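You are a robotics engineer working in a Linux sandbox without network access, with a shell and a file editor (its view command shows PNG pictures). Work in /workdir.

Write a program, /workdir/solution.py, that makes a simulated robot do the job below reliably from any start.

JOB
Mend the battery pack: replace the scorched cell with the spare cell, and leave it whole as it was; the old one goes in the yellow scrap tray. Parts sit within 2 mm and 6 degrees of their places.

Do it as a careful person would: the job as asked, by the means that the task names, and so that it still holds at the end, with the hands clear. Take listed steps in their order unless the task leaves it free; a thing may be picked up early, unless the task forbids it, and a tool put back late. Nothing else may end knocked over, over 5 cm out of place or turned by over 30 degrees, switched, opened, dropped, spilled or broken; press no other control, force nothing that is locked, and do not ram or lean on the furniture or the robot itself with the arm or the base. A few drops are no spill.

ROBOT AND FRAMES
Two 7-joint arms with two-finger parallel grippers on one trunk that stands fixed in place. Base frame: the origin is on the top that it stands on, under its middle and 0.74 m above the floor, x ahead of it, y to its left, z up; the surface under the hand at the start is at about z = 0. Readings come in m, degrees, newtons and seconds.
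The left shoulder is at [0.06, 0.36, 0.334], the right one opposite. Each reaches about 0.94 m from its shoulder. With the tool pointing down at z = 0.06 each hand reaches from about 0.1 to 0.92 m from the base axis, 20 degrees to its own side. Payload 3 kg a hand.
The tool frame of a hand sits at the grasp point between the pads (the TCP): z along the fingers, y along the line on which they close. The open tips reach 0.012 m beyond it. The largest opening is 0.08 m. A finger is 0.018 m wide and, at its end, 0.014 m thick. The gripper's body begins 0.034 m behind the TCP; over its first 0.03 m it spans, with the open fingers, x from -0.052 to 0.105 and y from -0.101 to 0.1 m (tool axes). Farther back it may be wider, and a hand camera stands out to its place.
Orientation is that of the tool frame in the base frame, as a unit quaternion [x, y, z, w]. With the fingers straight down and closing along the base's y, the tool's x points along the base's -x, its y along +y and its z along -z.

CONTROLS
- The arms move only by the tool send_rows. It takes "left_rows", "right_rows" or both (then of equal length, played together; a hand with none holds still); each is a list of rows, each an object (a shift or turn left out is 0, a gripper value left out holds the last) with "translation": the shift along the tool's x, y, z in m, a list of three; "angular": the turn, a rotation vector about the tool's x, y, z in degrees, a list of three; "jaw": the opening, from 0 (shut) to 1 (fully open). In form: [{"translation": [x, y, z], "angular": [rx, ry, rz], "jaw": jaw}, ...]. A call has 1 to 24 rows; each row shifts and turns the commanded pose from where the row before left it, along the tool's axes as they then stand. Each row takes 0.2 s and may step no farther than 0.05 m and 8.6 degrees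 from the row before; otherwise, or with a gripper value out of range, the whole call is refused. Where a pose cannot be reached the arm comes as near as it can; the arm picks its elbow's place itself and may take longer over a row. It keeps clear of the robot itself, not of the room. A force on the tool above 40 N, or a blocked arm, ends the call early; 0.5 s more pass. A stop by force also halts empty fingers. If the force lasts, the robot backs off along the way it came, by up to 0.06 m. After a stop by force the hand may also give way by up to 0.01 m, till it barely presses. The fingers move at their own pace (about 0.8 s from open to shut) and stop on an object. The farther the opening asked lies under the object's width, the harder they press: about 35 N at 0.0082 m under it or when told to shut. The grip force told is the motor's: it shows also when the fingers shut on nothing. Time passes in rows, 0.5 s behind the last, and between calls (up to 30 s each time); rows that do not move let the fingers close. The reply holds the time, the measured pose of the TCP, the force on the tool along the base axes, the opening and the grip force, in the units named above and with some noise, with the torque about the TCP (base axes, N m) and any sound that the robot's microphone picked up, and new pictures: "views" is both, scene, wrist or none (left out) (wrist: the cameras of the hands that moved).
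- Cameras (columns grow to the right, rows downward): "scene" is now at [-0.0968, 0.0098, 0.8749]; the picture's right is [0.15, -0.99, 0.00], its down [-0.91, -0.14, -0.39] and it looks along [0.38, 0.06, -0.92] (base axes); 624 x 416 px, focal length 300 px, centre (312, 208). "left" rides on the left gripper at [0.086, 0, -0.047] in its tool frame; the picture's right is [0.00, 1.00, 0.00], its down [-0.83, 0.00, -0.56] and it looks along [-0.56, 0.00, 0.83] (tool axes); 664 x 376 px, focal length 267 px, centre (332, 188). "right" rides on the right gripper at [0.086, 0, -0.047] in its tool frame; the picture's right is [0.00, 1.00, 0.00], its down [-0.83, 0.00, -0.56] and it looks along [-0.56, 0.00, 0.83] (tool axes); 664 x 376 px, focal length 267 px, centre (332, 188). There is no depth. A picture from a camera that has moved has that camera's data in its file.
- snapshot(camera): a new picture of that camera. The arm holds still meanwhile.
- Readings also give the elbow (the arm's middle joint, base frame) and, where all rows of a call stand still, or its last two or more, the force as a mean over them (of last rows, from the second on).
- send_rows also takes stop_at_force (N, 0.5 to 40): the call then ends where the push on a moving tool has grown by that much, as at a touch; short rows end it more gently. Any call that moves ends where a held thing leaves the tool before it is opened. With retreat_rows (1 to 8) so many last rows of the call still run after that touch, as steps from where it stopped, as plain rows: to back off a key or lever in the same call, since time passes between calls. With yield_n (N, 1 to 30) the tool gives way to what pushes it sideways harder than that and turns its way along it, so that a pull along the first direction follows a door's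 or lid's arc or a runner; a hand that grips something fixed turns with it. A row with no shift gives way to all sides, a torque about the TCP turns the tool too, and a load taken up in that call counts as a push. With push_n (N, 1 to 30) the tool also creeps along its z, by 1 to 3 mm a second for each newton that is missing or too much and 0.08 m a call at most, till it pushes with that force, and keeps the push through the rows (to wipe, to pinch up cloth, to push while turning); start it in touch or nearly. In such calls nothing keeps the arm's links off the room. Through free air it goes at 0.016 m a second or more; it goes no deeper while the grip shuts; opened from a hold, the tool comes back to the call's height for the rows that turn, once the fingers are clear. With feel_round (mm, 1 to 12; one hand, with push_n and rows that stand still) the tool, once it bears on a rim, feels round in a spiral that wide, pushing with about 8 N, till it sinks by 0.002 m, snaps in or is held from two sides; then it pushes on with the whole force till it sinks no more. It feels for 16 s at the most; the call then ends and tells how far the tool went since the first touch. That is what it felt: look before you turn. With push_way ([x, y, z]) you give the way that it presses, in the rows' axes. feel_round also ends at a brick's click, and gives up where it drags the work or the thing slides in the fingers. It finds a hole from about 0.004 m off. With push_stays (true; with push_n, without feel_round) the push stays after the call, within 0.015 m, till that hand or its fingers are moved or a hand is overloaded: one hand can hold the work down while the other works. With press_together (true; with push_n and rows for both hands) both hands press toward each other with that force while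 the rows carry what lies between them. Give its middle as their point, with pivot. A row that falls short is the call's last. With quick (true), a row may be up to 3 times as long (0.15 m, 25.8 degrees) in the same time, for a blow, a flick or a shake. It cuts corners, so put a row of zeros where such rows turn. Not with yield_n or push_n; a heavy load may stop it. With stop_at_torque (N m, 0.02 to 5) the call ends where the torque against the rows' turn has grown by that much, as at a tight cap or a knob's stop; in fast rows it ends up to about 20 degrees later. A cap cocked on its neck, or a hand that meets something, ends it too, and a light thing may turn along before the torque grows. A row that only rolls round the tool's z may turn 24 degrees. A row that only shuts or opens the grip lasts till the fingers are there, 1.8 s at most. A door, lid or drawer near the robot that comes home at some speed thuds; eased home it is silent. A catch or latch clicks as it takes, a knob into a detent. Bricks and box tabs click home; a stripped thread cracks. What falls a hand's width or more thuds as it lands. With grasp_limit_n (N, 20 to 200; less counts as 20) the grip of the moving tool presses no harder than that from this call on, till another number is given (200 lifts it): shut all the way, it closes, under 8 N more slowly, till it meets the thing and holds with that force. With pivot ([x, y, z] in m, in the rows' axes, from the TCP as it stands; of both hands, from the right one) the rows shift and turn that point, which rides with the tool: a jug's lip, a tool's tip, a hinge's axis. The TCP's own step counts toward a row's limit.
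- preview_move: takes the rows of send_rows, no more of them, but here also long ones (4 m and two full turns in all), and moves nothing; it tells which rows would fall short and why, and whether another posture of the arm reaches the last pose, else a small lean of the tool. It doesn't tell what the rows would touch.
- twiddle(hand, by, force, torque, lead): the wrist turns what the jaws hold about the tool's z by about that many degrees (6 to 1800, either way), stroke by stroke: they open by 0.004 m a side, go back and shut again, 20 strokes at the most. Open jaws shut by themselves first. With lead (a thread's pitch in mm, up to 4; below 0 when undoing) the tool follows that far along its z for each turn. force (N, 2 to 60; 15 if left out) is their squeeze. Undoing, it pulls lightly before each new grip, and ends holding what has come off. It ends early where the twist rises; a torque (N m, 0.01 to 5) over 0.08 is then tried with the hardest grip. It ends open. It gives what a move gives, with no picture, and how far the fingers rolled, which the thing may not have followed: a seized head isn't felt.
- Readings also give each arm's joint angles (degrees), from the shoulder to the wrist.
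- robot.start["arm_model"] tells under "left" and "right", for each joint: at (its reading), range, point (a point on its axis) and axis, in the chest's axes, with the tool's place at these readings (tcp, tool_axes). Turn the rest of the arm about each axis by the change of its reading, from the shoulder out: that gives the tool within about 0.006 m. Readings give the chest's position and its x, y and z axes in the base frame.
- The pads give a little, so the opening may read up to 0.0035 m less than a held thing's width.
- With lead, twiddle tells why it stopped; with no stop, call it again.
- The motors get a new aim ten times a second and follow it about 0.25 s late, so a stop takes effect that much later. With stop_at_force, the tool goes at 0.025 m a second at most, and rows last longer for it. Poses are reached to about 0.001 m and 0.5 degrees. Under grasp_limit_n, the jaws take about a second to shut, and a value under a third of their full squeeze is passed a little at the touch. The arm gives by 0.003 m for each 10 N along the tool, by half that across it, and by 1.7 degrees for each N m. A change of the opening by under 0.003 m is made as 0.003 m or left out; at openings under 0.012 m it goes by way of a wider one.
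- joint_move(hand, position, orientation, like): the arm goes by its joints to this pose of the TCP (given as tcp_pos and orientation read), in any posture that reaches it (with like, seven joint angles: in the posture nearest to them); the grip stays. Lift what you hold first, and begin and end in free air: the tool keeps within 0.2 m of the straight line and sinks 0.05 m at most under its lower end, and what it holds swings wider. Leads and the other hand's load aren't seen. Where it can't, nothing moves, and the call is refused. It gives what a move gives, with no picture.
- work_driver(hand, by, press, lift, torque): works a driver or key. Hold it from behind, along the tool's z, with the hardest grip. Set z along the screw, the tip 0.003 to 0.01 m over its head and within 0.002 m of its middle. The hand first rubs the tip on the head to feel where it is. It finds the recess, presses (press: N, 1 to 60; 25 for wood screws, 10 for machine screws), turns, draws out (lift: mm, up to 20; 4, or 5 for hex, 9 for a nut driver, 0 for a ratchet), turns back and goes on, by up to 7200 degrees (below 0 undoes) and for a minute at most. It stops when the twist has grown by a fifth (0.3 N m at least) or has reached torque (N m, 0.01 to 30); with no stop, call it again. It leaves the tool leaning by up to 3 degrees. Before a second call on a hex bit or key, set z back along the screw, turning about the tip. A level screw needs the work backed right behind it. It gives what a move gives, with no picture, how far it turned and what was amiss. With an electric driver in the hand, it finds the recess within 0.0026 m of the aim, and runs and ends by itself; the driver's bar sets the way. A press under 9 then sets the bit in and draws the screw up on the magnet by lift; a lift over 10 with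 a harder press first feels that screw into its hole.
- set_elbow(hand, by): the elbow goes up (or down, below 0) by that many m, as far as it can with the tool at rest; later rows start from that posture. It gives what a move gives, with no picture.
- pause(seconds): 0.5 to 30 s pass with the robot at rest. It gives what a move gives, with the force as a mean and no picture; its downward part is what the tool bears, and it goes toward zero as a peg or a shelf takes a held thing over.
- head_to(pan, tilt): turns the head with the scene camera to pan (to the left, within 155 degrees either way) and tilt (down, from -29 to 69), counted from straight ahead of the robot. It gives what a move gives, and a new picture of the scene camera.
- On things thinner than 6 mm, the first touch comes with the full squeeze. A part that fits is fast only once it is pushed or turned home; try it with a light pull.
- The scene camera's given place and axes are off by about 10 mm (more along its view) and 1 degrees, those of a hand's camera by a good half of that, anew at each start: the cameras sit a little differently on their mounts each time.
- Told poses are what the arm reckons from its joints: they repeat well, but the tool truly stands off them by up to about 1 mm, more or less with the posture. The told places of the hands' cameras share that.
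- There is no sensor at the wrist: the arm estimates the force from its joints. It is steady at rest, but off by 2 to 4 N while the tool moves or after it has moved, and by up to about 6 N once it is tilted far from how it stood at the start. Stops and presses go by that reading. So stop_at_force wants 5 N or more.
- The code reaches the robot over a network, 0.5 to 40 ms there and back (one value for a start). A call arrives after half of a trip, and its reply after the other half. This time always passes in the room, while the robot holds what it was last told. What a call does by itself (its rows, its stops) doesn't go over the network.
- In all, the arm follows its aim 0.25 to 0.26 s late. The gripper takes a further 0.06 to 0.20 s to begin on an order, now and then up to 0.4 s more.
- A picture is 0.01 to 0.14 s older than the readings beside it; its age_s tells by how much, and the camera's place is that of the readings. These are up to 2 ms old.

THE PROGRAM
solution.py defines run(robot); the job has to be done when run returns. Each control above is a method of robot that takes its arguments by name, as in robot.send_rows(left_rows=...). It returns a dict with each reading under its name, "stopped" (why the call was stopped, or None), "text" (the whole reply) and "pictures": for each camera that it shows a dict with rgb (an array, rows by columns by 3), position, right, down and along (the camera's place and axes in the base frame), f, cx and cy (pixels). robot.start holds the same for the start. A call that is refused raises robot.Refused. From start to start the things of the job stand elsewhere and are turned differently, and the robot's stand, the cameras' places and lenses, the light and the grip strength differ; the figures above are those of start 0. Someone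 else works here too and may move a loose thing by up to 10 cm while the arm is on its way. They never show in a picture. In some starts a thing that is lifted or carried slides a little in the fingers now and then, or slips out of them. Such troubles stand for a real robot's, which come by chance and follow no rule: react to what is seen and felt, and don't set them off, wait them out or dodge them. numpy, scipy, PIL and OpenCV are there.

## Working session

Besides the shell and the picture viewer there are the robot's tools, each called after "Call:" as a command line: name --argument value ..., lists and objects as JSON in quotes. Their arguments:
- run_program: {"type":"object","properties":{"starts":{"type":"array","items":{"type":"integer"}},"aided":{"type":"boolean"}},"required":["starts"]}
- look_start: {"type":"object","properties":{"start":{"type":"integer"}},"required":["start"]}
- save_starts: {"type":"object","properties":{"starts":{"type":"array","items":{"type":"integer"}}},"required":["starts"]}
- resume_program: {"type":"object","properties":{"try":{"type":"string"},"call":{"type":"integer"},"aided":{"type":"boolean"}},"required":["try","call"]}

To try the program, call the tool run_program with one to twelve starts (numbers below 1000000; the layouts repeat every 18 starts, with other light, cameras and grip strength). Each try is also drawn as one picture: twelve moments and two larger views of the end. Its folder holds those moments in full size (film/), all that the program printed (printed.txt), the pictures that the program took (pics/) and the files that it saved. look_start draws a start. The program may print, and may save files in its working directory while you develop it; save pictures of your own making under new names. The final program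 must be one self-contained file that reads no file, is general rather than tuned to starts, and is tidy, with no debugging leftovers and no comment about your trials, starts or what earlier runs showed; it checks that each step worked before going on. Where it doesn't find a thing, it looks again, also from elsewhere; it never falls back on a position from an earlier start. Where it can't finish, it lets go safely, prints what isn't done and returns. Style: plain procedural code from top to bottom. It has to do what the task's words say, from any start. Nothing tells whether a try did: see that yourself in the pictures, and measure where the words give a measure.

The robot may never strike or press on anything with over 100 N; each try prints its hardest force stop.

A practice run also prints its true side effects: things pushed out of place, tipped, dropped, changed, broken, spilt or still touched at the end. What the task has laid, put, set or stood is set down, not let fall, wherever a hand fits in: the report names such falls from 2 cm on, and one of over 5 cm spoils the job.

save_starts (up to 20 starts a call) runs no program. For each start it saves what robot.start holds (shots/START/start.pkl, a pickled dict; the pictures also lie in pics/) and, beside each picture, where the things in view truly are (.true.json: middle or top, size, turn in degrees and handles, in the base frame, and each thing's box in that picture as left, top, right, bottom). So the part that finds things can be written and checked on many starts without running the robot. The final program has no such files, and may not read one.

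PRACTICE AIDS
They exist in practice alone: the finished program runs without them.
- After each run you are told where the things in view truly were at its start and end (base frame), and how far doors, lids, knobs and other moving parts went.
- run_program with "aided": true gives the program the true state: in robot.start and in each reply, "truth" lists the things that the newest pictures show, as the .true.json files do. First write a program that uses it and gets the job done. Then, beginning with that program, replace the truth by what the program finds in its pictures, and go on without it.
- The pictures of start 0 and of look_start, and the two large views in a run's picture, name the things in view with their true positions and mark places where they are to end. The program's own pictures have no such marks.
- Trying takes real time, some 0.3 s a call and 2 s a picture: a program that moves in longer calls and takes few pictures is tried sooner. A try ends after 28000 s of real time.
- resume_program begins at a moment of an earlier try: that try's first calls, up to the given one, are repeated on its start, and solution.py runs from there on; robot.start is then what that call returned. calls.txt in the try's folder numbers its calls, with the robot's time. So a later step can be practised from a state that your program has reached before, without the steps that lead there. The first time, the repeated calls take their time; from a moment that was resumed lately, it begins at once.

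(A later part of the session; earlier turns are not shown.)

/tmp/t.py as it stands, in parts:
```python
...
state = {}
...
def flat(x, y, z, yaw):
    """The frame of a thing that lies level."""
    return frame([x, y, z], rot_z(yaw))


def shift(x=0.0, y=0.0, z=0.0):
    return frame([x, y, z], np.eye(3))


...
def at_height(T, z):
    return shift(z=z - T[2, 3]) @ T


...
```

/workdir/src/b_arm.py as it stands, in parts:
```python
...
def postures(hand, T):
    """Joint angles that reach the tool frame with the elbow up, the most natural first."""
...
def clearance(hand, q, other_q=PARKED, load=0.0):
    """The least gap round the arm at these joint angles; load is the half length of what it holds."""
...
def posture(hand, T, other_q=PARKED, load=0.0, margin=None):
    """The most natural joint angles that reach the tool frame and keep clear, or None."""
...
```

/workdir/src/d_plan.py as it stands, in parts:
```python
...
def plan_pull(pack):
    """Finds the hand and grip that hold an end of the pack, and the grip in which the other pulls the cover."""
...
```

Call:
run_program --starts '[1,2,3,4,5,6,7,8,9]' --aided true

```text
start 1: the program crashed; ended at 4 s after 3 calls; force stops 1, the hardest at 52 N; side effects: none; picture: runs/014_start1/film.png
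truly, at the start (base frame, m): battery pack shell middle [0.266, -0.022, 0.016], turned -131.0 degrees; spare cell middle [0.227, -0.298, 0.009], turned -157.0 degrees; pack cover middle [0.266, -0.022, 0.02], turned -131.0 degrees; scrap top [0.223, 0.217, 0.004], turned -106.0 degrees; leaflet middle [0.51, -0.051, 0.133], turned -95.0 degrees; spare cell rest middle [0.278, -0.215, 0.003], turned -90.0 degrees
truly, at the end (base frame, m): battery pack shell middle [0.266, -0.022, 0.016], turned -131.0 degrees; spare cell middle [0.227, -0.298, 0.009], turned -157.0 degrees; pack cover middle [0.266, -0.022, 0.02], turned -131.0 degrees; scrap top [0.223, 0.217, 0.004], turned -106.0 degrees; leaflet middle [0.51, -0.051, 0.133], turned -95.0 degrees
[   3.9]    >> joint_move stopped (left hand): the force on the tool passed its limit at 52 N (the readings are from after the stop); the commanded pose is now the measured one
[   3.9] jm left from [ 15.   8.   5. 106.  -1.  65.  20.] like [ 20. -14. -45. 124.  -8.  68. -30.] got [ 18. -12. -38. 123.  -7.  68. -27.] (0.5241 0.5479 0.3738 -10.6) other [ -0.  -8.   1. 127.   0.  62.   0.] [-0.4 -4.9  0.1] gap 0.052 2.0 s
Traceback (most recent call last):
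  File "solution.py", line 908, in run
    survey()
    ~~~~~~^^
  File "solution.py", line 544, in survey
    park(hand)
    ~~~~^^^^^^
  File "solution.py", line 360, in park
    go_to_joints(hand, PARKED, tool_at(hand, PARKED))
    ~~~~~~~~~~~~^^^^^^^^^^^^^^^^^^^^^^^^^^^^^^^^^^^^^
  File "solution.py", line 354, in go_to_joints
    raise Trouble("the %s arm was stopped: %s" % (hand, reply["stopped"]))
<run_path>.Trouble: the left arm was stopped: stopped (left hand): the force on the tool passed its limit at 52 N (the readings are from after the stop); the commanded pose is now the measured one

start 2: the program crashed; ended at 190 s after 126 calls; force stops 0; side effects: pk dead is still touched; picture: runs/014_start2/film.png
truly, at the start (base frame, m): battery pack shell middle [0.246, 0.094, 0.016], turned -128.0 degrees; spare cell middle [0.228, -0.081, 0.009], turned -92.0 degrees; pack cover middle [0.246, 0.094, 0.02], turned -128.0 degrees; scrap top [0.238, 0.299, 0.004], turned -78.0 degrees; leaflet middle [0.516, 0.156, 0.133], turned -80.0 degrees; spare cell rest middle [0.278, -0.115, 0.003], turned -90.0 degrees; yellow scrap tray middle [0.238, 0.299, 0.013], turned -78.0 degrees
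truly, at the end (base frame, m): battery pack shell middle [0.246, 0.094, 0.016], turned -128.0 degrees; lithium cell middle [0.291, 0.151, 0.012], turned -128.0 degrees; spare cell middle [0.228, -0.081, 0.009], turned -92.0 degrees; lithium cell middle [0.202, 0.037, 0.012], turned -128.0 degrees; protection board middle [0.17, 0.119, 0.004], turned -128.0 degrees; pack cover middle [0.35, -0.02, 0.012], turned -83.0 degrees; scorched cell middle [0.129, 0.182, 0.048], turned -128.0 degrees; scrap top [0.238, 0.299, 0.004], turned -78.0 degrees; yellow scrap tray middle [0.238, 0.299, 0.013], turned -78.0 degrees; spare cell rest middle [0.278, -0.115, 0.003], turned -90.0 degrees; leaflet middle [0.516, 0.156, 0.133], turned -80.0 degrees
ly = call("joint_move", hand=hand, position=T[:3, 3].tolist(),
                 orientation=Rotation.from_matrix(T[:3, :3]).as_quat().tolist(), like=q.tolist())
  File "solution.py", line 219, in call
    reply = getattr(state["robot"], name)(**arguments)
           ~~~~~~~~~~~~^^
Refused: it found no way there; nothing moved

During handling of the above exception, another exception occurred:

Traceback (most recent call last):
  File "solution.py", line 915, in run
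    step()
    ~~~~^^
  File "solution.py", line 859, in scrap_old_cell
    measure("tray", carry(hand, "scorched", goal @ grip))
                    ~~~~~^^^^^^^^^^^^^^^^^^^^^^^^^^^^^^^
  File "solution.py", line 692, in carry
    travel(hand, at_height(goal, CARRY + inverse(state["in hand"])[2, 3]), HALF[name][0])
    ~~~~~~^^^^^^^^^^^^^^^^^^^^^^^^^^^^^^^^^^^^^^^^^^^^^^^^^^^^^^^^^^^^^^^^^^^^^^^^^^^^^^^
  File "solution.py", line 374, in travel
    go_to_joints(hand, end, goal, load)
    ~~~~~~~~~~~~^^^^^^^^^^^^^^^^^^^^^^^
  File "solution.py", line 349, in go_to_joints
    raise Trouble("the %s arm refused a move: %s" % (hand, refusal))
<run_path>.Trouble: the right arm refused a move: it found no way there; nothing moved

During handling of the above exception, another exception occurred:

Traceback (most recent call last):
  File "solution.py", line 919, in run
    recover()
    ~~~~~~~^^
  File "solution.py", line 893, in recover
    set_opening(hand, max(0.03, float(reading(hand, "width")) + 0.014))
    ~~~~~~~~~~~^^^^^^^^^^^^^^^^^^^^^^^^^^^^^^^^^^^^^^^^^^^^^^^^^^^^^^^^
  File "solution.py", line 295, in set_opening
    call("send_rows", **{hand + "_rows": [{"jaw": opening / 0.08}]}, **options)
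    ~~~~^^^^^^^^^^^^^^^^^^^^^^^^^^^^^^^^^^^^^^^^^^^^^^^^^^^^^^^^^^^^^^^^^^^^^^^
  File "solution.py", line 219, in call
    reply = getattr(state["robot"], name)(**arguments)
Refused: 1.1287500000000001 is not a number from 0 to 1

start 3: the program crashed; ended at 177 s after 117 calls; force stops 3, the hardest at 59 N; side effects: pk shell is still touched; picture: runs/014_start3/film.png
truly, at the start (base frame, m): battery pack shell middle [0.18, 0.144, 0.016], turned -82.0 degrees; spare cell middle [0.197, -0.076, 0.009], turned 177.0 degrees; pack cover middle [0.18, 0.144, 0.02], turned -82.0 degrees; scrap top [0.346, 0.118, 0.004], turned -163.0 degrees; leaflet middle [0.586, 0.096, 0.133], turned -104.0 degrees; yellow scrap tray middle [0.346, 0.118, 0.013], turned -163.0 degrees; spare cell rest middle [0.278, -0.115, 0.003], turned -90.0 degrees
truly, at the end (base frame, m): battery pack shell middle [0.19, 0.083, 0.016], turned -82.0 degrees; lithium cell middle [0.179, 0.154, 0.012], turned -82.0 degrees; spare cell middle [0.197, -0.076, 0.009], turned 177.0 degrees; lithium cell middle [0.199, 0.012, 0.012], turned -82.0 degrees; protection board middle [0.23, 0.26, 0.004], turned -82.0 degrees; pack cover middle [0.371, -0.08, 0.012], turned -62.0 degrees; scorched cell middle [0.346, 0.118, 0.013], turned -163.0 degrees; scrap top [0.346, 0.118, 0.004], turned -163.0 degrees; spare cell rest middle [0.278, -0.115, 0.003], turned -90.0 degrees; yellow scrap tray middle [0.346, 0.118, 0.013], turned -163.0 degrees; leaflet middle [0.586, 0.096, 0.133], turned -104.0 degrees
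 the measured one
[ 176.9] TROUBLE the right hand was stopped: stopped in row 1 (right hand): the force on the tool passed its limit at 59 N (the readings are from after the stop); the commanded pose is now the measured one
Traceback (most recent call last):
  File "solution.py", line 915, in run
    step()
    ~~~~^^
  File "solution.py", line 869, in put_spare_in
    move_in("spare", state["bay"])
    ~~~~~~~^^^^^^^^^^^^^^^^^^^^^^^
  File "solution.py", line 779, in move_in
    move_aside(name, lambda: (T for T in table_spots(name, goal) if plan_move(name, T, [goal], True)), False)
    ~~~~~~~~~~^^^^^^^^^^^^^^^^^^^^^^^^^^^^^^^^^^^^^^^^^^^^^^^^^^^^^^^^^^^^^^^^^^^^^^^^^^^^^^^^^^^^^^^^^^^^^^^
  File "solution.py", line 768, in move_aside
    pick(hand, name, grip)
    ~~~~^^^^^^^^^^^^^^^^^^
  File "solution.py", line 685, in pick
    take_hold(hand, name, grasp)
    ~~~~~~~~~^^^^^^^^^^^^^^^^^^^
  File "solution.py", line 661, in take_hold
    settle(hand, at_height(grasp, top), 0.0008)
    ~~~~~~^^^^^^^^^^^^^^^^^^^^^^^^^^^^^^^^^^^^^
  File "solution.py", line 273, in settle
    raise Trouble("the %s hand was stopped: %s" % (hand, state["reply"]["stopped"]))
<run_path>.Trouble: the right hand was stopped: stopped in row 1 (right hand): the force on the tool passed its limit at 59 N (the readings are from after the stop); the commanded pose is now the measured one

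During handling of the above exception, another exception occurred:

Traceback (most recent call last):
  File "solution.py", line 919, in run
    recover()
    ~~~~~~~^^
  File "solution.py", line 893, in recover
    set_opening(hand, max(0.03, float(reading(hand, "width")) + 0.014))
    ~~~~~~~~~~~^^^^^^^^^^^^^^^^^^^^^^^^^^^^^^^^^^^^^^^^^^^^^^^^^^^^^^^^
  File "solution.py", line 295, in set_opening
    call("send_rows", **{hand + "_rows": [{"jaw": opening / 0.08}]}, **options)
    ~~~~^^^^^^^^^^^^^^^^^^^^^^^^^^^^^^^^^^^^^^^^^^^^^^^^^^^^^^^^^^^^^^^^^^^^^^^
  File "solution.py", line 219, in call
    reply = getattr(state["robot"], name)(**arguments)
Refused: 1.11875 is not a number from 0 to 1

start 4: the program crashed; ended at 153 s after 95 calls; force stops 0; side effects: none; picture: runs/014_start4/film.png
truly, at the start (base frame, m): battery pack shell middle [0.278, 0.081, 0.016], turned -96.0 degrees; spare cell middle [0.165, -0.091, 0.009], turned 15.0 degrees; pack cover middle [0.278, 0.081, 0.02], turned -96.0 degrees; scrap top [0.209, 0.307, 0.004], turned -97.0 degrees; leaflet middle [0.514, 0.077, 0.133], turned -93.0 degrees; yellow scrap tray middle [0.209, 0.307, 0.013], turned -97.0 degrees; spare cell rest middle [0.278, -0.115, 0.003], turned -90.0 degrees
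truly, at the end (base frame, m): battery pack shell middle [0.278, 0.081, 0.016], turned -96.0 degrees; lithium cell middle [0.285, 0.153, 0.012], turned -96.0 degrees; spare cell middle [0.165, -0.091, 0.009], turned 15.0 degrees; lithium cell middle [0.271, 0.009, 0.012], turned -96.0 degrees; protection board middle [0.209, 0.08, 0.004], turned -96.0 degrees; pack cover middle [0.39, 0.38, 0.012], turned -116.0 degrees; scorched cell middle [0.209, 0.308, 0.013], turned -7.0 degrees; scrap top [0.209, 0.307, 0.004], turned -97.0 degrees; yellow scrap tray middle [0.209, 0.307, 0.013], turned -97.0 degrees; leaflet middle [0.514, 0.077, 0.133], turned -93.0 degrees; spare cell rest middle [0.278, -0.115, 0.003], turned -90.0 degrees
ht (0.0000 0.0000 0.0178 -180.0) (0.2090 0.3070 0.0040 -7.0) 0.014
[ 137.5] grip right scorched 0.0168 40.5 [0.7 0.8 1.8] (0.2788 0.0805 0.0215 83.8)
[ 141.8] in hand scorched (0.0001 0.0004 0.0184 179.8) was (0.0004 0.0008 0.0180 179.8) tilt 7 [0.039, 0.06] 
[ 142.6] in hand scorched (0.0002 0.0006 0.0184 179.8) was (0.0001 -0.0000 0.0184 179.8) tilt 7 [0.039, 0.059] 
[ 146.9] set down scorched (0.2093 0.3063 0.0232 172.8) goal (0.2092 0.3070 0.0224 172.8) [-0.1  0.3  0.8] None
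[ 149.9] STEP put_spare_in
[ 149.9] move in spare left (0.0000 0.0000 0.0155 0.0) 0.014
[ 150.9] TROUBLE there is no clear way for the right hand
Traceback (most recent call last):
  File "solution.py", line 915, in run
    step()
    ~~~~^^
  File "solution.py", line 869, in put_spare_in
    move_in("spare", state["bay"])
    ~~~~~~~^^^^^^^^^^^^^^^^^^^^^^^
  File "solution.py", line 783, in move_in
    pick(hand, name, grip)
    ~~~~^^^^^^^^^^^^^^^^^^
  File "solution.py", line 681, in pick
    look_from_above(hand, name, grip)
    ~~~~~~~~~~~~~~~^^^^^^^^^^^^^^^^^^
  File "solution.py", line 651, in look_from_above
    travel(hand, at_height(expected @ grip, HOVER), alone=alone)
    ~~~~~~^^^^^^^^^^^^^^^^^^^^^^^^^^^^^^^^^^^^^^^^^^^^^^^^^^^^^^
  File "solution.py", line 366, in travel
    park(OTHER[hand])
    ~~~~^^^^^^^^^^^^^
  File "solution.py", line 360, in park
    go_to_joints(hand, PARKED, tool_at(hand, PARKED))
    ~~~~~~~~~~~~^^^^^^^^^^^^^^^^^^^^^^^^^^^^^^^^^^^^^
  File "solution.py", line 341, in go_to_joints
    raise Trouble("there is no clear way for the %s hand" % hand)
<run_path>.Trouble: there is no clear way for the right hand

During handling of the above exception, another exception occurred:

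Traceback (most recent call last):
  File "solution.py", line 919, in run
    recover()
    ~~~~~~~^^
  File "solution.py", line 897, in recover
    survey()
    ~~~~~~^^
  File "solution.py", line 544, in survey
    park(hand)
    ~~~~^^^^^^
  File "solution.py", line 360, in park
    go_to_joints(hand, PARKED, tool_at(hand, PARKED))
    ~~~~~~~~~~~~^^^^^^^^^^^^^^^^^^^^^^^^^^^^^^^^^^^^^
  File "solution.py", line 341, in go_to_joints
    raise Trouble("there is no clear way for the %s hand" % hand)
<run_path>.Trouble: there is no clear way for the right hand

start 5: the program crashed; ended at 4 s after 3 calls; force stops 1, the hardest at 53 N; side effects: none; picture: runs/014_start5/film.png
truly, at the start (base frame, m): battery pack shell middle [0.197, 0.001, 0.016], turned -111.0 degrees; spare cell middle [0.162, -0.201, 0.009], turned -158.0 degrees; pack cover middle [0.197, 0.001, 0.02], turned -111.0 degrees; scrap top [0.314, 0.262, 0.004], turned -92.0 degrees; leaflet middle [0.587, -0.042, 0.133], turned -78.0 degrees; yellow scrap tray middle [0.314, 0.262, 0.013], turned -92.0 degrees
truly, at the end (base frame, m): battery pack shell middle [0.197, 0.001, 0.016], turned -111.0 degrees; spare cell middle [0.162, -0.201, 0.009], turned -158.0 degrees; pack cover middle [0.197, 0.001, 0.02], turned -111.0 degrees; scrap top [0.314, 0.262, 0.004], turned -92.0 degrees; leaflet middle [0.587, -0.042, 0.133], turned -78.0 degrees
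[   3.8]    >> joint_move stopped (left hand): the force on the tool passed its limit at 53 N (the readings are from after the stop); the commanded pose is now the measured one
[   3.8] jm left from [ 10. -12.   6. 131.   1.  61.  16.] like [ 20. -14. -45. 124.  -8.  68. -30.] got [ 18. -14. -39. 125.  -7.  68. -26.] (0.5122 0.5465 0.3672 -9.5) other [ 11.  13.   4. 100.  -1.  67.  16.] [ 2.6 -5.2 -2. ] gap 0.052 2.1 s
Traceback (most recent call last):
  File "solution.py", line 908, in run
    survey()
    ~~~~~~^^
  File "solution.py", line 544, in survey
    park(hand)
    ~~~~^^^^^^
  File "solution.py", line 360, in park
    go_to_joints(hand, PARKED, tool_at(hand, PARKED))
    ~~~~~~~~~~~~^^^^^^^^^^^^^^^^^^^^^^^^^^^^^^^^^^^^^
  File "solution.py", line 354, in go_to_joints
    raise Trouble("the %s arm was stopped: %s" % (hand, reply["stopped"]))
<run_path>.Trouble: the left arm was stopped: stopped (left hand): the force on the tool passed its limit at 53 N (the readings are from after the stop); the commanded pose is now the measured one

start 6: the program crashed; ended at 4 s after 3 calls; force stops 1, the hardest at 40 N; side effects: none; picture: runs/014_start6/film.png
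truly, at the start (base frame, m): battery pack shell middle [0.284, -0.033, 0.016], turned -123.0 degrees; spare cell middle [0.218, -0.346, 0.009], turned -172.0 degrees; pack cover middle [0.284, -0.033, 0.02], turned -123.0 degrees; scrap top [0.349, 0.178, 0.004], turned -90.0 degrees; leaflet middle [0.583, -0.075, 0.133], turned -87.0 degrees; yellow scrap tray middle [0.349, 0.178, 0.013], turned -90.0 degrees; spare cell rest middle [0.191, -0.236, 0.003], turned -72.0 degrees
truly, at the end (base frame, m): battery pack shell middle [0.284, -0.033, 0.016], turned -123.0 degrees; spare cell middle [0.218, -0.346, 0.009], turned -172.0 degrees; pack cover middle [0.284, -0.033, 0.02], turned -123.0 degrees; scrap top [0.349, 0.178, 0.004], turned -90.0 degrees; leaflet middle [0.583, -0.075, 0.133], turned -87.0 degrees; spare cell rest middle [0.191, -0.236, 0.003], turned -72.0 degrees
[   3.9]    >> joint_move stopped (left hand): the force on the tool passed its limit at 40 N (the readings are from after the stop); the commanded pose is now the measured one
[   3.9] jm left from [ 18.  -3.   5. 121.   0.  62.  22.] like [ 20. -14. -45. 124.  -8.  68. -30.] got [ 18. -13. -39. 124.  -6.  67. -25.] (0.5195 0.5469 0.3688 -8.5) other [  4. -22.   4. 141.   2.  62.   7.] [-1.4 -6.1 -2.9] gap 0.052 2.0 s
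Traceback (most recent call last):
  File "solution.py", line 908, in run
    survey()
    ~~~~~~^^
  File "solution.py", line 544, in survey
    park(hand)
    ~~~~^^^^^^
  File "solution.py", line 360, in park
    go_to_joints(hand, PARKED, tool_at(hand, PARKED))
    ~~~~~~~~~~~~^^^^^^^^^^^^^^^^^^^^^^^^^^^^^^^^^^^^^
  File "solution.py", line 354, in go_to_joints
    raise Trouble("the %s arm was stopped: %s" % (hand, reply["stopped"]))
<run_path>.Trouble: the left arm was stopped: stopped (left hand): the force on the tool passed its limit at 40 N (the readings are from after the stop); the commanded pose is now the measured one

start 7: the program crashed; ended at 4 s after 3 calls; force stops 1, the hardest at 40 N; side effects: none; picture: runs/014_start7/film.png
truly, at the start (base frame, m): battery pack shell middle [0.356, 0.074, 0.016], turned -100.0 degrees; spare cell middle [0.358, -0.133, 0.009], turned -23.0 degrees; pack cover middle [0.356, 0.074, 0.02], turned -100.0 degrees; scrap top [0.234, 0.138, 0.004], turned -119.0 degrees; leaflet middle [0.573, -0.062, 0.133], turned -100.0 degrees; spare cell rest middle [0.278, -0.215, 0.003], turned -90.0 degrees
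truly, at the end (base frame, m): battery pack shell middle [0.356, 0.074, 0.016], turned -100.0 degrees; spare cell middle [0.358, -0.133, 0.009], turned -23.0 degrees; pack cover middle [0.356, 0.074, 0.02], turned -100.0 degrees; scrap top [0.234, 0.138, 0.004], turned -119.0 degrees; leaflet middle [0.573, -0.062, 0.133], turned -100.0 degrees; spare cell rest middle [0.278, -0.215, 0.003], turned -90.0 degrees
[   4.0]    >> joint_move stopped (left hand): the force on the tool passed its limit at 40 N (the readings are from after the stop); the commanded pose is now the measured one
[   4.0] jm left from [  2. -12.   3. 131.   1.  61.   5.] like [ 20. -14. -45. 124.  -8.  68. -30.] got [ 16. -13. -36. 125.  -6.  67. -26.] (0.5126 0.5466 0.3668 -8.4) other [ 23.  -5.   6. 123.   0.  62.  28.] [ 1.4 -3.2  0.6] gap 0.051 2.0 s
Traceback (most recent call last):
  File "solution.py", line 908, in run
    survey()
    ~~~~~~^^
  File "solution.py", line 544, in survey
    park(hand)
    ~~~~^^^^^^
  File "solution.py", line 360, in park
    go_to_joints(hand, PARKED, tool_at(hand, PARKED))
    ~~~~~~~~~~~~^^^^^^^^^^^^^^^^^^^^^^^^^^^^^^^^^^^^^
  File "solution.py", line 354, in go_to_joints
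    raise Trouble("the %s arm was stopped: %s" % (hand, reply["stopped"]))
<run_path>.Trouble: the left arm was stopped: stopped (left hand): the force on the tool passed its limit at 40 N (the readings are from after the stop); the commanded pose is now the measured one

start 8: the program ran to its end; ended at 126 s after 79 calls; force stops 0; side effects: none; picture: runs/014_start8/film.png
truly, at the start (base frame, m): battery pack shell middle [0.292, 0.027, 0.016], turned -93.0 degrees; spare cell middle [0.142, 0.034, 0.009], turned 176.0 degrees; pack cover middle [0.292, 0.027, 0.02], turned -93.0 degrees; scrap top [0.386, 0.305, 0.004], turned -52.0 degrees; leaflet middle [0.582, -0.013, 0.133], turned -92.0 degrees; yellow scrap tray middle [0.386, 0.305, 0.013], turned -52.0 degrees
truly, at the end (base frame, m): battery pack shell middle [0.289, 0.028, 0.016], turned -93.0 degrees; spare cell middle [0.142, 0.034, 0.009], turned 176.0 degrees; pack cover middle [0.289, 0.028, 0.02], turned -93.0 degrees; scrap top [0.386, 0.305, 0.004], turned -52.0 degrees; leaflet middle [0.567, -0.8, 0.133], turned -90.0 degrees; wheel holder middle [0.318, -0.645, 0.005], turned -90.0 degrees; cell rest middle [0.268, -0.57, 0.003], turned -90.0 degrees
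[   6.7] jm right from [23. 27.  2. 79. -1. 74. 25.] like [ -0.  -3.   2. 112.  -7.  69.  -0.] got [  8.  -3.  -7. 112.  -8.  69.   0.] (0.6111 -0.3660 0.3973 4.3) other [ 18. -14. -43. 124.  -7.  68. -30.] [ 0.4  0.9 -0.8] gap 0.046 2.4 s
[   8.5] survey {'pack': '(0.2920 0.0270 0.0005 -93.0)', 'spare': '(0.1420 0.0340 0.0000 176.0)', 'tray': '(0.3860 0.3050 0.0000 -52.0)'}
[  26.7] calibration views left 5
[  53.9] calibration views right 5
[  53.9] STEP take_cover_off
[  53.9] pull left (-0.1200 0.0000 0.0220 0.0) (0.0000 0.0000 0.0250 -180.0) 0.014
[  68.2] grip left pack 0.0336 40.0 [1.2 0.5 1.9] (0.2977 0.1470 0.0226 -93.0)
[  68.2] TROUBLE the right hand cannot reach its next place
[  75.4] survey {'pack': '(0.2900 0.0280 0.0005 -93.0)', 'spare': '(0.1420 0.0340 0.0000 176.0)', 'tray': '(0.3860 0.3050 0.0000 -52.0)'}
[  75.4] STEP take_cover_off
[  75.4] pull left (-0.1200 0.0000 0.0220 0.0) (0.0000 0.0000 0.0250 -180.0) 0.014
[  85.3] grip left pack 0.0336 40.0 [-0.7  1.2  2.8] (0.2957 0.1482 0.0221 -93.0)
[  85.3] TROUBLE the right hand cannot reach its next place
[  91.2] survey {'pack': '(0.2890 0.0280 0.0005 -93.0)', 'spare': '(0.1420 0.0340 0.0000 176.0)', 'tray': '(0.3860 0.3050 0.0000 -52.0)'}
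[  91.2] STEP take_cover_off
[  91.2] pull left (-0.1200 0.0000 0.0220 0.0) (0.0000 0.0000 0.0250 -180.0) 0.014
[ 101.1] grip left pack 0.0336 40.0 [-1.9  0.5  3.3] (0.2956 0.1481 0.0220 -93.2)
[ 101.1] TROUBLE the right hand cannot reach its next place
[ 107.4] survey {'pack': '(0.2890 0.0280 0.0005 -93.0)', 'spare': '(0.1420 0.0340 0.0000 176.0)', 'tray': '(0.3860 0.3050 0.0000 -52.0)'}
[ 107.4] STEP take_cover_off
[ 107.4] pull left (-0.1200 0.0000 0.0220 0.0) (0.0000 0.0000 0.0250 -180.0) 0.014
[ 118.8] grip left pack 0.0336 40.0 [-0.9  0.9  2.9] (0.2951 0.1472 0.0222 -93.0)
[ 118.8] TROUBLE the right hand cannot reach its next place
[ 125.6] survey {'pack': '(0.2890 0.0280 0.0005 -93.0)', 'spare': '(0.1420 0.0340 0.0000 176.0)', 'tray': '(0.3860 0.3050 0.0000 -52.0)'}
[ 125.6] FAILED

start 9: the program crashed; ended at 175 s after 110 calls; force stops 0; side effects: none; picture: runs/014_start9/film.png
truly, at the start (base frame, m): battery pack shell middle [0.343, 0.071, 0.016], turned -102.0 degrees; spare cell middle [0.195, -0.075, 0.009], turned 122.0 degrees; pack cover middle [0.343, 0.071, 0.02], turned -102.0 degrees; scrap top [0.287, 0.31, 0.004], turned -87.0 degrees; leaflet middle [0.522, 0.1, 0.133], turned -94.0 degrees; spare cell rest middle [0.278, -0.165, 0.003], turned -90.0 degrees; yellow scrap tray middle [0.287, 0.31, 0.013], turned -87.0 degrees
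truly, at the end (base frame, m): battery pack shell middle [0.33, 0.1, 0.016], turned -102.0 degrees; lithium cell middle [0.345, 0.171, 0.012], turned -102.0 degrees; spare cell middle [0.195, -0.075, 0.009], turned 122.0 degrees; protection board middle [0.15, 0.2, 0.004], turned -102.0 degrees; pack cover middle [0.17, 0.061, 0.012], turned -122.0 degrees; scorched cell middle [0.289, 0.31, 0.013], turned -87.0 degrees; scrap top [0.287, 0.31, 0.004], turned -87.0 degrees; yellow scrap tray middle [0.287, 0.31, 0.013], turned -87.0 degrees; leaflet middle [0.522, 0.1, 0.133], turned -94.0 degrees
t (0.0000 0.0000 0.0178 0.0) (0.2870 0.3100 0.0040 -87.0) 0.014
[ 159.6] grip right scorched 0.0168 35.0 [ 0.2 -0.9  1.7] (0.3303 0.1001 0.0212 -102.3)
[ 164.4] in hand scorched (-0.0000 -0.0004 0.0186 0.1) was (-0.0002 0.0003 0.0177 -0.3) tilt 7 [0.039, 0.06] 
[ 165.1] in hand scorched (0.0001 0.0004 0.0176 -0.4) was (-0.0000 -0.0000 0.0186 -0.3) tilt 7 [0.039, 0.06] 
[ 169.3] set down scorched (0.2876 0.3102 0.0222 -87.4) goal (0.2870 0.3099 0.0216 -87.3) [-0.8  0.5  1. ] None
[ 172.2] STEP put_spare_in
[ 172.2] move in spare left (0.0000 0.0000 0.0155 0.0) 0.014
[ 173.1] TROUBLE there is no clear way for the right hand
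Traceback (most recent call last):
  File "solution.py", line 915, in run
    step()
    ~~~~^^
  File "solution.py", line 869, in put_spare_in
    move_in("spare", state["bay"])
    ~~~~~~~^^^^^^^^^^^^^^^^^^^^^^^
  File "solution.py", line 783, in move_in
    pick(hand, name, grip)
    ~~~~^^^^^^^^^^^^^^^^^^
  File "solution.py", line 681, in pick
    look_from_above(hand, name, grip)
    ~~~~~~~~~~~~~~~^^^^^^^^^^^^^^^^^^
  File "solution.py", line 651, in look_from_above
    travel(hand, at_height(expected @ grip, HOVER), alone=alone)
    ~~~~~~^^^^^^^^^^^^^^^^^^^^^^^^^^^^^^^^^^^^^^^^^^^^^^^^^^^^^^
  File "solution.py", line 366, in travel
    park(OTHER[hand])
    ~~~~^^^^^^^^^^^^^
  File "solution.py", line 360, in park
    go_to_joints(hand, PARKED, tool_at(hand, PARKED))
    ~~~~~~~~~~~~^^^^^^^^^^^^^^^^^^^^^^^^^^^^^^^^^^^^^
  File "solution.py", line 341, in go_to_joints
    raise Trouble("there is no clear way for the %s hand" % hand)
<run_path>.Trouble: there is no clear way for the right hand

During handling of the above exception, another exception occurred:

Traceback (most recent call last):
  File "solution.py", line 919, in run
    recover()
    ~~~~~~~^^
  File "solution.py", line 897, in recover
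    survey()
    ~~~~~~^^
  File "solution.py", line 544, in survey
    park(hand)
    ~~~~^^^^^^
  File "solution.py", line 360, in park
    go_to_joints(hand, PARKED, tool_at(hand, PARKED))
    ~~~~~~~~~~~~^^^^^^^^^^^^^^^^^^^^^^^^^^^^^^^^^^^^^
  File "solution.py", line 341, in go_to_joints
    raise Trouble("there is no clear way for the %s hand" % hand)
<run_path>.Trouble: there is no clear way for the right hand
```

```bash
cd /workdir; grep -v '^ \|^$' runs/014_start3/printed.txt | cut -c1-250 | sed -n 1,60p | grep -v "in hand"; echo; grep "jm\|>>" runs/014_start{2,4,9}/printed.txt | cut -c1-260
```

```text
[   7.0] survey {'pack': '(0.1800 0.1440 0.0005 -82.0)', 'spare': '(0.1970 -0.0760 0.0000 177.0)', 'tray': '(0.3460 0.1180 0.0000 -163.0)'}
[   7.0] calibration views left 0
[  31.7] calibration views right 5
[  31.7] STEP take_cover_off
[  31.7] move pack right (0.0000 0.0000 0.0250 0.0) to (0.1900 0.0800 0.0000 -82.0) 0.014
[  47.9] grip right pack 0.0337 38.2 [-0.7 -0.3  1.3] (0.1801 0.1448 0.0249 -81.8)
[  55.9] set down pack (0.1902 0.0807 0.0249 -81.8) goal (0.1898 0.0812 0.0251 -81.8) [ 1.1 -0.6 -0.7] None
[  58.8] pull right (0.1200 0.0000 0.0220 -180.0) (0.0000 0.0000 0.0250 0.0) 0.014
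[  69.8] grip right pack 0.0337 38.5 [0.5 1.5 0.1] (0.2068 -0.0393 0.0224 97.9)
[  79.6] grip left pack 0.0337 38.0 [3.  0.6 0. ] (0.1892 0.0806 0.0252 -82.0)
[  80.5] pulling (0.1889 0.0809 0.0265 -81.9) [ 2.   2.2 -2.1] [ 0.2 -3.5  2.8] False
[  81.4] pulling (0.1892 0.0816 0.0284 -81.8) [ 1.6  1.4 -7. ] [-0.6 -2.9  4.6] False
[  82.3]    >> send_rows heard: pop
[  82.3] pulling (0.1890 0.0805 0.0341 -82.0) [-0.6 -0.2 -1.3] [0.1 0.2 1.1] True
[  96.1] set down cover (0.3697 -0.0789 0.0177 -62.3) goal (0.3696 -0.0792 0.0172 -62.1) [ 0.7 -1.2 -0.4] None
[  99.2] STEP take_board_off
[  99.2] move board right (0.0000 0.0000 0.0132 0.0) to (0.2300 0.2600 0.0000 -82.0) 0.014
[ 113.3] grip right board 0.0137 38.2 [ 0.1 -0.8  3.6] (0.1897 0.0805 0.0357 -82.3)
[ 120.9] set down board (0.2297 0.2603 0.0158 -82.3) goal (0.2299 0.2607 0.0150 -82.3) [ 1.2 -1.7  1. ] None
[ 123.7] STEP scrap_old_cell
[ 125.5] scorched at 0.0
[ 125.5] scrap right (0.0000 0.0000 0.0178 0.0) (0.3460 0.1180 0.0040 -163.0) 0.014
[ 132.3] grip right scorched 0.0166 37.9 [ 0.8 -0.4  1.4] (0.1900 0.0800 0.0215 -81.9)
[ 141.4] set down scorched (0.3462 0.1178 0.0231 -162.8) goal (0.3459 0.1180 0.0226 -162.9) [ 1.  -0.1  1. ] None
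[ 144.3] STEP put_spare_in
[ 144.3] move spare right (0.0000 0.0000 0.0155 0.0) to (0.3100 0.2400 0.0000 -82.0) 0.014
[ 149.8]    >> send_rows stopped in row 1 (right hand): the force on the tool passed its limit at 59 N (the readings are from after the stop); the commanded pose is now the measured one
[ 149.8] TROUBLE the right hand was stopped: stopped in row 1 (right hand): the force on the tool passed its limit at 59 N (the readings are from after the stop); the commanded pose is now the measured one
[ 156.5] survey {'pack': '(0.1900 0.0820 0.0005 -82.0)', 'spare': '(0.1970 -0.0760 0.0000 177.0)', 'tray': '(0.3460 0.1180 0.0000 -163.0)', 'cover': '(0.3710 -0.0800 0.0005 -62.0)', 'board': '(0.2300 0.2600 0.0005 -82.0)', 'scorched': '(0.3460 0.1180
[ 156.5] STEP put_spare_in
[ 156.5] move spare right (0.0000 0.0000 0.0155 0.0) to (0.3100 0.2400 0.0000 -82.0) 0.014
[ 163.4]    >> send_rows stopped in row 1 (right hand): the force on the tool passed its limit at 52 N (the readings are from after the stop); the commanded pose is now the measured one
[ 163.4] TROUBLE the right hand was stopped: stopped in row 1 (right hand): the force on the tool passed its limit at 52 N (the readings are from after the stop); the commanded pose is now the measured one
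[ 170.0] survey {'pack': '(0.1900 0.0830 0.0005 -82.0)', 'spare': '(0.1970 -0.0760 0.0000 177.0)', 'tray': '(0.3460 0.1180 0.0000 -163.0)', 'cover': '(0.3710 -0.0800 0.0005 -62.0)', 'board': '(0.2300 0.2600 0.0005 -82.0)', 'scorched': '(0.3460 0.1180
[ 170.0] STEP put_spare_in
[ 170.0] move spare right (0.0000 0.0000 0.0155 0.0) to (0.3100 0.2400 0.0000 -82.0) 0.014
[ 176.9]    >> send_rows stopped in row 1 (right hand): the force on the tool passed its limit at 59 N (the readings are from after the stop); the commanded pose is now the measured one
[ 176.9] TROUBLE the right hand was stopped: stopped in row 1 (right hand): the force on the tool passed its limit at 59 N (the readings are from after the stop); the commanded pose is now the measured one
Traceback (most recent call last):
<run_path>.Trouble: the right hand was stopped: stopped in row 1 (right hand): the force on the tool passed its limit at 59 N (the readings are from after the stop); the commanded pose is now the measured one
During handling of the above exception, another exception occurred:
Traceback (most recent call last):
Refused: 1.11875 is not a number from 0 to 1

runs/014_start2/printed.txt:[  78.0]    >> send_rows heard: pop
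runs/014_start2/printed.txt:[ 145.2] jm right from [  78.   24.    4.  128.   -3.   28. -148.] like [ 20.  -2.  11. 135.  -7.  47. -85.] got [ 29.  -2.   3. 134.  -8.  47. -84.] (0.4940 -0.1086 0.2510 120.9) other [ 18. -13. -43. 124.  -7.  68. -31.] [-0.3  0.
runs/014_start4/printed.txt:[  80.2]    >> send_rows heard: pop
runs/014_start4/printed.txt:[  98.1]    >> send_rows stopped in row 16 (left hand): the force on the tool changed by as much as was asked; the commanded pose now lies on the row's line, as far along as the tool got
runs/014_start4/printed.txt:[ 104.8] jm left from [  -4.   -0.    0.  168.   -0.   12. -119.] like [ 59.  -1.  -0. 169.  -0.  12. -37.] got [ 27.  -1.  32. 169.   2.  12. -38.] (0.2278 0.0808 0.0853 -96.0) other [ 18. -14. -44. 124.  -7.  68. -31.] [0.  0.2 0.
runs/014_start9/printed.txt:[  13.1] jm left from [ 33.   0.   6. 160.  -0.  20. -62.] like [ 46.  -1.   0. 156.  -0.  25.  34.] got [ 35.  -1.  10. 156.   0.  25.  34.] (0.3427 0.0705 0.1306 -12.1) other [ 16. -13. -42. 124.  -7.  68. -31.] [-0.7  0.4  1.8] g
runs/014_start9/printed.txt:[ 104.9]    >> send_rows heard: pop
```

```bash
cd /workdir; cat > /tmp/walls.py <<'EOF'
import json,cv2,numpy as np
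tiles=[]
for i in range(18):
    c=json.load(open(f'shots/{i}/pics/000_scene.json')); im=cv2.imread(f'shots/{i}/pics/000_scene.png')
    xs=np.arange(0.95,-0.15,-0.004); ys=np.arange(0.9,-0.9,-0.004)
    X,Y=np.meshgrid(xs,ys,indexing='ij'); D=np.stack([X,Y,0*X],-1)-c['position']
    z=D@c['along']; u=c['cx']+c['f']*(D@c['right'])/z; v=c['cy']+c['f']*(D@c['down'])/z
    o=cv2.remap(im,u.astype('f4'),v.astype('f4'),cv2.INTER_LINEAR)
    for y in (0.7,0.6,0,-0.5): cv2.line(o,(int((0.9-y)/0.004),0),(int((0.9-y)/0.004),500),(0,0,255),1)
    for x in (0.7,0.4): cv2.line(o,(0,int((0.95-x)/0.004)),(500,int((0.95-x)/0.004)),(0,0,255),1)
    cv2.putText(o,str(i),(5,20),0,0.7,(0,255,255),2); tiles.append(o)
tiles+= [tiles[0]*0]*2
cv2.imwrite('v/a.png',np.vstack([np.hstack(tiles[k*4:k*4+4]) for k in range(5)]))
EOF
python3 /tmp/walls.py
```

```text
(no output)
```

View /workdir/v/a.png

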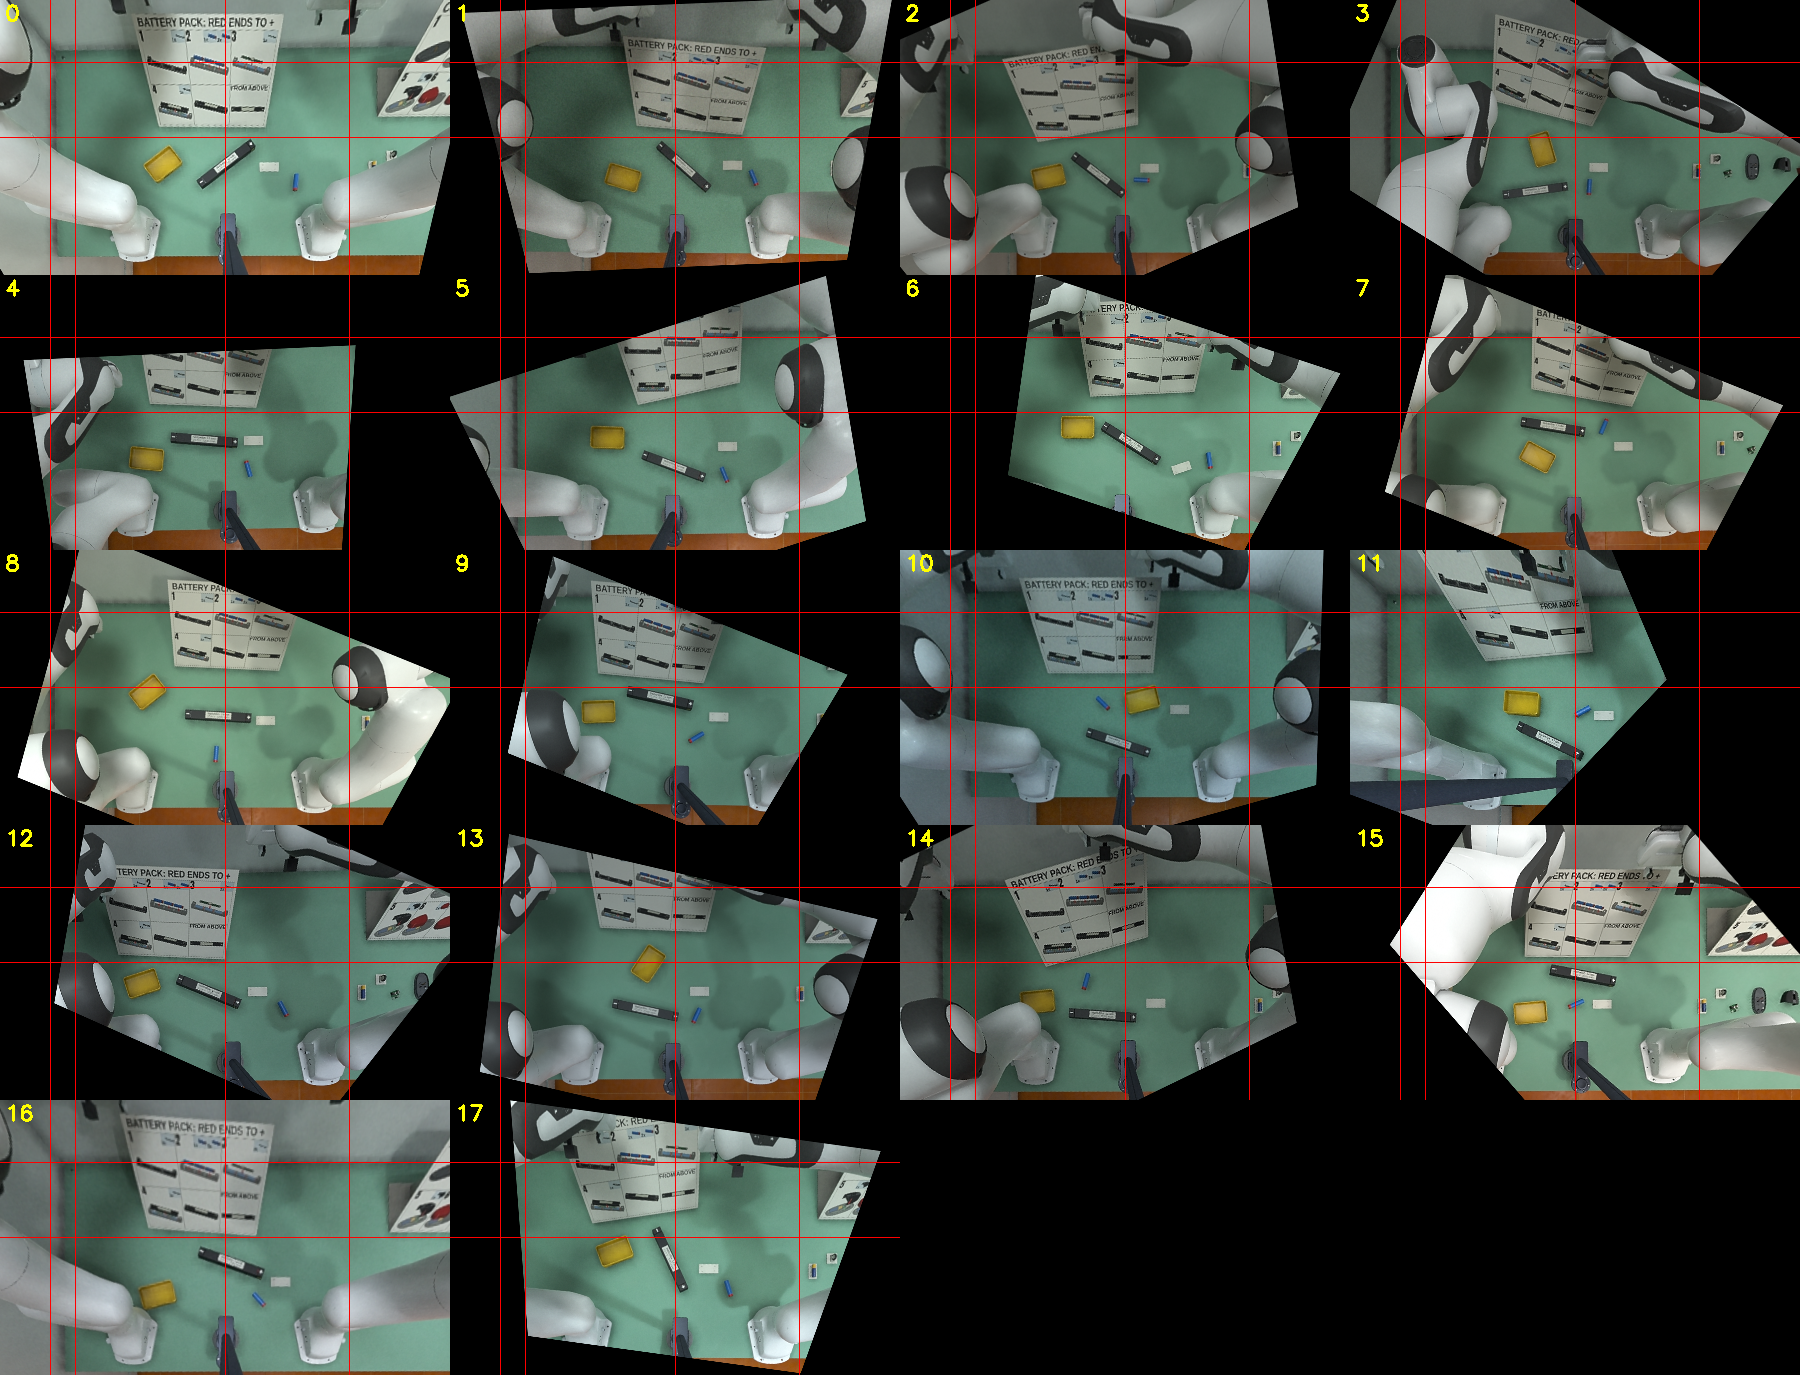

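```bash
cd /workdir/src; cat > /tmp/t8.py <<'EOF'
import pickle
np.set_printoptions(suppress=True,linewidth=200,precision=3)
S=pickle.load(open('../runs/014_start8/shots.pkl','rb'))
for s in S:
    if s['tag'].startswith('above'): print(s['tag'],s['joints'])
state['margin']=0.014
pack=flat(0.292,0.027,0,-93); state['leaflet']=flat(0.582,-0.013,0,-92)@shift(y=-0.0965)
h,hold,pull=plan_pull(pack)
for z in (0.022,0.05,0.085):
    Q=postures(h,at_height(pack@hold,z)); q=posture(h,at_height(pack@hold,z))
    print(z,len(Q),Q[0],q,clearance(h,Q[0]),[clearance('right',postures('right',at_height(pack@pull,zz)),qq).max().round(3) for qq in (q,Q[0]) for zz in (0.025,0.065)])
print(postures(h,pack@hold))
EOF
cat a_head.py b_arm.py c_move.py d_plan.py /tmp/t8.py > /tmp/t.py; python3 /tmp/t.py
```

```text
above pack {'left': array([ 42.7,  -0.7,   7.2, 169.3,  48.3,   7.8, -90.7]), 'right': array([ 20.2, -13.9, -45.3, 123.8,  -7.8,  68.3, -30.1])}
above pack {'left': array([ 56.3,  -0.7,  -6.4, 169.8,  45.8,   7.2, -88.6]), 'right': array([ 20.2, -13.9, -45.2, 123.8,  -7.8,  68.3, -30.1])}
above pack {'left': array([ 55.9,  -0.9,  -6. , 170. ,  45.7,   7.3, -88. ]), 'right': array([ 20.1, -13.9, -45.2, 123.8,  -7.8,  68.2, -30.1])}
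above pack {'left': array([ 60.9,  -0.9, -10.7, 169.9,  47. ,   7.2, -89.4]), 'right': array([ 20.1, -13.8, -45.2, 123.8,  -7.8,  68.2, -30.1])}
0.022 51 [ 20.573  18.542  10.32  167.873 -21.504 -10.529 -41.44 ] [ 20.573  18.542  10.32  167.873 -21.504 -10.529 -41.44 ] 0.09861655196494451 [np.float64(0.019), np.float64(0.028), np.float64(0.019), np.float64(0.028)]
0.05 28 [  1.833  12.419  24.577 168.463 -37.795  -3.66  -29.44 ] [  1.833  12.419  24.577 168.463 -37.795  -3.66  -29.44 ] 0.0918281602339317 [np.float64(0.023), np.float64(0.02), np.float64(0.023), np.float64(0.02)]
0.085 2 [ 38.23   -0.52   11.451 169.38   46.669   7.684 -89.44 ] [ 38.23   -0.52   11.451 169.38   46.669   7.684 -89.44 ] 0.1256653984301126 [np.float64(0.02), np.float64(0.017), np.float64(0.02), np.float64(0.017)]
[[ 20.573  18.542  10.32  167.873 -21.504 -10.529 -41.44 ]
 [ 19.858  18.522  11.638 168.047 -18.956 -10.513 -43.44 ]
 [ 19.138  18.516  12.974 168.199 -16.397 -10.499 -45.44 ]
 [ 21.281  18.574   9.022 167.679 -24.037 -10.548 -39.44 ]
 [ 18.416  18.522  14.323 168.33  -13.826 -10.487 -47.44 ]
 [ 21.978  18.618   7.749 167.465 -26.554 -10.569 -37.44 ]
 [ 17.695  18.543  15.679 168.439 -11.246 -10.477 -49.44 ]
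 [ 16.98   18.577  17.038 168.525  -8.658 -10.469 -51.44 ]
 [ 22.663  18.675   6.505 167.231 -29.055 -10.592 -35.44 ]
 [ 16.802  18.587  17.377 168.543  -8.01  -10.468 -51.94 ]
 [ 16.625  18.599  17.717 168.56   -7.361 -10.466 -52.44 ]
 [ 16.448  18.611  18.056 168.576  -6.713 -10.465 -52.94 ]
 [ 16.272  18.624  18.395 168.59   -6.064 -10.463 -53.44 ]
 [ 16.097  18.638  18.733 168.602  -5.414 -10.462 -53.94 ]
 [ 15.922  18.653  19.071 168.613  -4.765 -10.461 -54.44 ]
 [ 15.749  18.669  19.408 168.623  -4.115 -10.46  -54.94 ]
 [ 15.576  18.685  19.745 168.631  -3.465 -10.46  -55.44 ]
 [ 15.404  18.702  20.081 168.638  -2.815 -10.459 -55.94 ]
 [ 23.333  18.743   5.292 166.977 -31.538 -10.617 -33.44 ]
 [ 15.233  18.72   20.416 168.644  -2.165 -10.459 -56.44 ]
 [ 15.063  18.739  20.75  168.648  -1.515 -10.458 -56.94 ]
 [ 14.894  18.759  21.083 168.65   -0.865 -10.458 -57.44 ]
 [ 14.727  18.78   21.416 168.651  -0.214 -10.458 -57.94 ]
 [ 14.56   18.801  21.747 168.651   0.436 -10.458 -58.44 ]
 [ 14.395  18.823  22.077 168.649   1.087 -10.458 -58.94 ]
 [ 14.23   18.846  22.406 168.646   1.737 -10.458 -59.44 ]
 [ 13.586  18.945  23.707 168.62    4.337 -10.461 -61.44 ]
 [ 23.987  18.821   4.114 166.706 -34.002 -10.645 -31.44 ]
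 [ 12.965  19.057  24.984 168.571   6.934 -10.465 -63.44 ]
 [ 12.369  19.179  26.232 168.499   9.526 -10.472 -65.44 ]
 [ 24.623  18.91    2.972 166.416 -36.447 -10.676 -29.44 ]
 [ 11.8    19.312  27.447 168.405  12.112 -10.48  -67.44 ]
 [ 11.26   19.456  28.628 168.288  14.689 -10.491 -69.44 ]
 [ 10.749  19.609  29.77  168.15   17.257 -10.503 -71.44 ]
 [ 25.24   19.008   1.868 166.109 -38.871 -10.709 -27.44 ]
 [ 10.268  19.77   30.871 167.991  19.812 -10.518 -73.44 ]
 [  9.818  19.939  31.93  167.81   22.355 -10.535 -75.44 ]
 [ 25.838  19.115   0.804 165.786 -41.273 -10.745 -25.44 ]
 [  9.4    20.116  32.945 167.609  24.883 -10.555 -77.44 ]
 [ 26.417  19.23   -0.221 165.447 -43.653 -10.785 -23.44 ]
 [  9.012  20.299  33.915 167.388  27.395 -10.576 -79.44 ]
 [  8.655  20.487  34.84  167.148  29.89  -10.6   -81.44 ]
 [ 26.977  19.353  -1.205 165.092 -46.011 -10.828 -21.44 ]
 [  8.328  20.681  35.718 166.888  32.367 -10.626 -83.44 ]
 [ 27.519  19.483  -2.149 164.724 -48.345 -10.875 -19.44 ]
 [  8.03   20.878  36.55  166.61   34.825 -10.655 -85.44 ]
 [  7.759  21.08   37.336 166.315  37.262 -10.686 -87.44 ]
 [  7.515  21.285  38.076 166.003  39.679 -10.721 -89.44 ]
 [  7.296  21.493  38.772 165.674  42.074 -10.758 -91.44 ]
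 [  7.1    21.703  39.425 165.329  44.447 -10.799 -93.44 ]
 [  6.926  21.915  40.035 164.97   46.796 -10.843 -95.44 ]]
```

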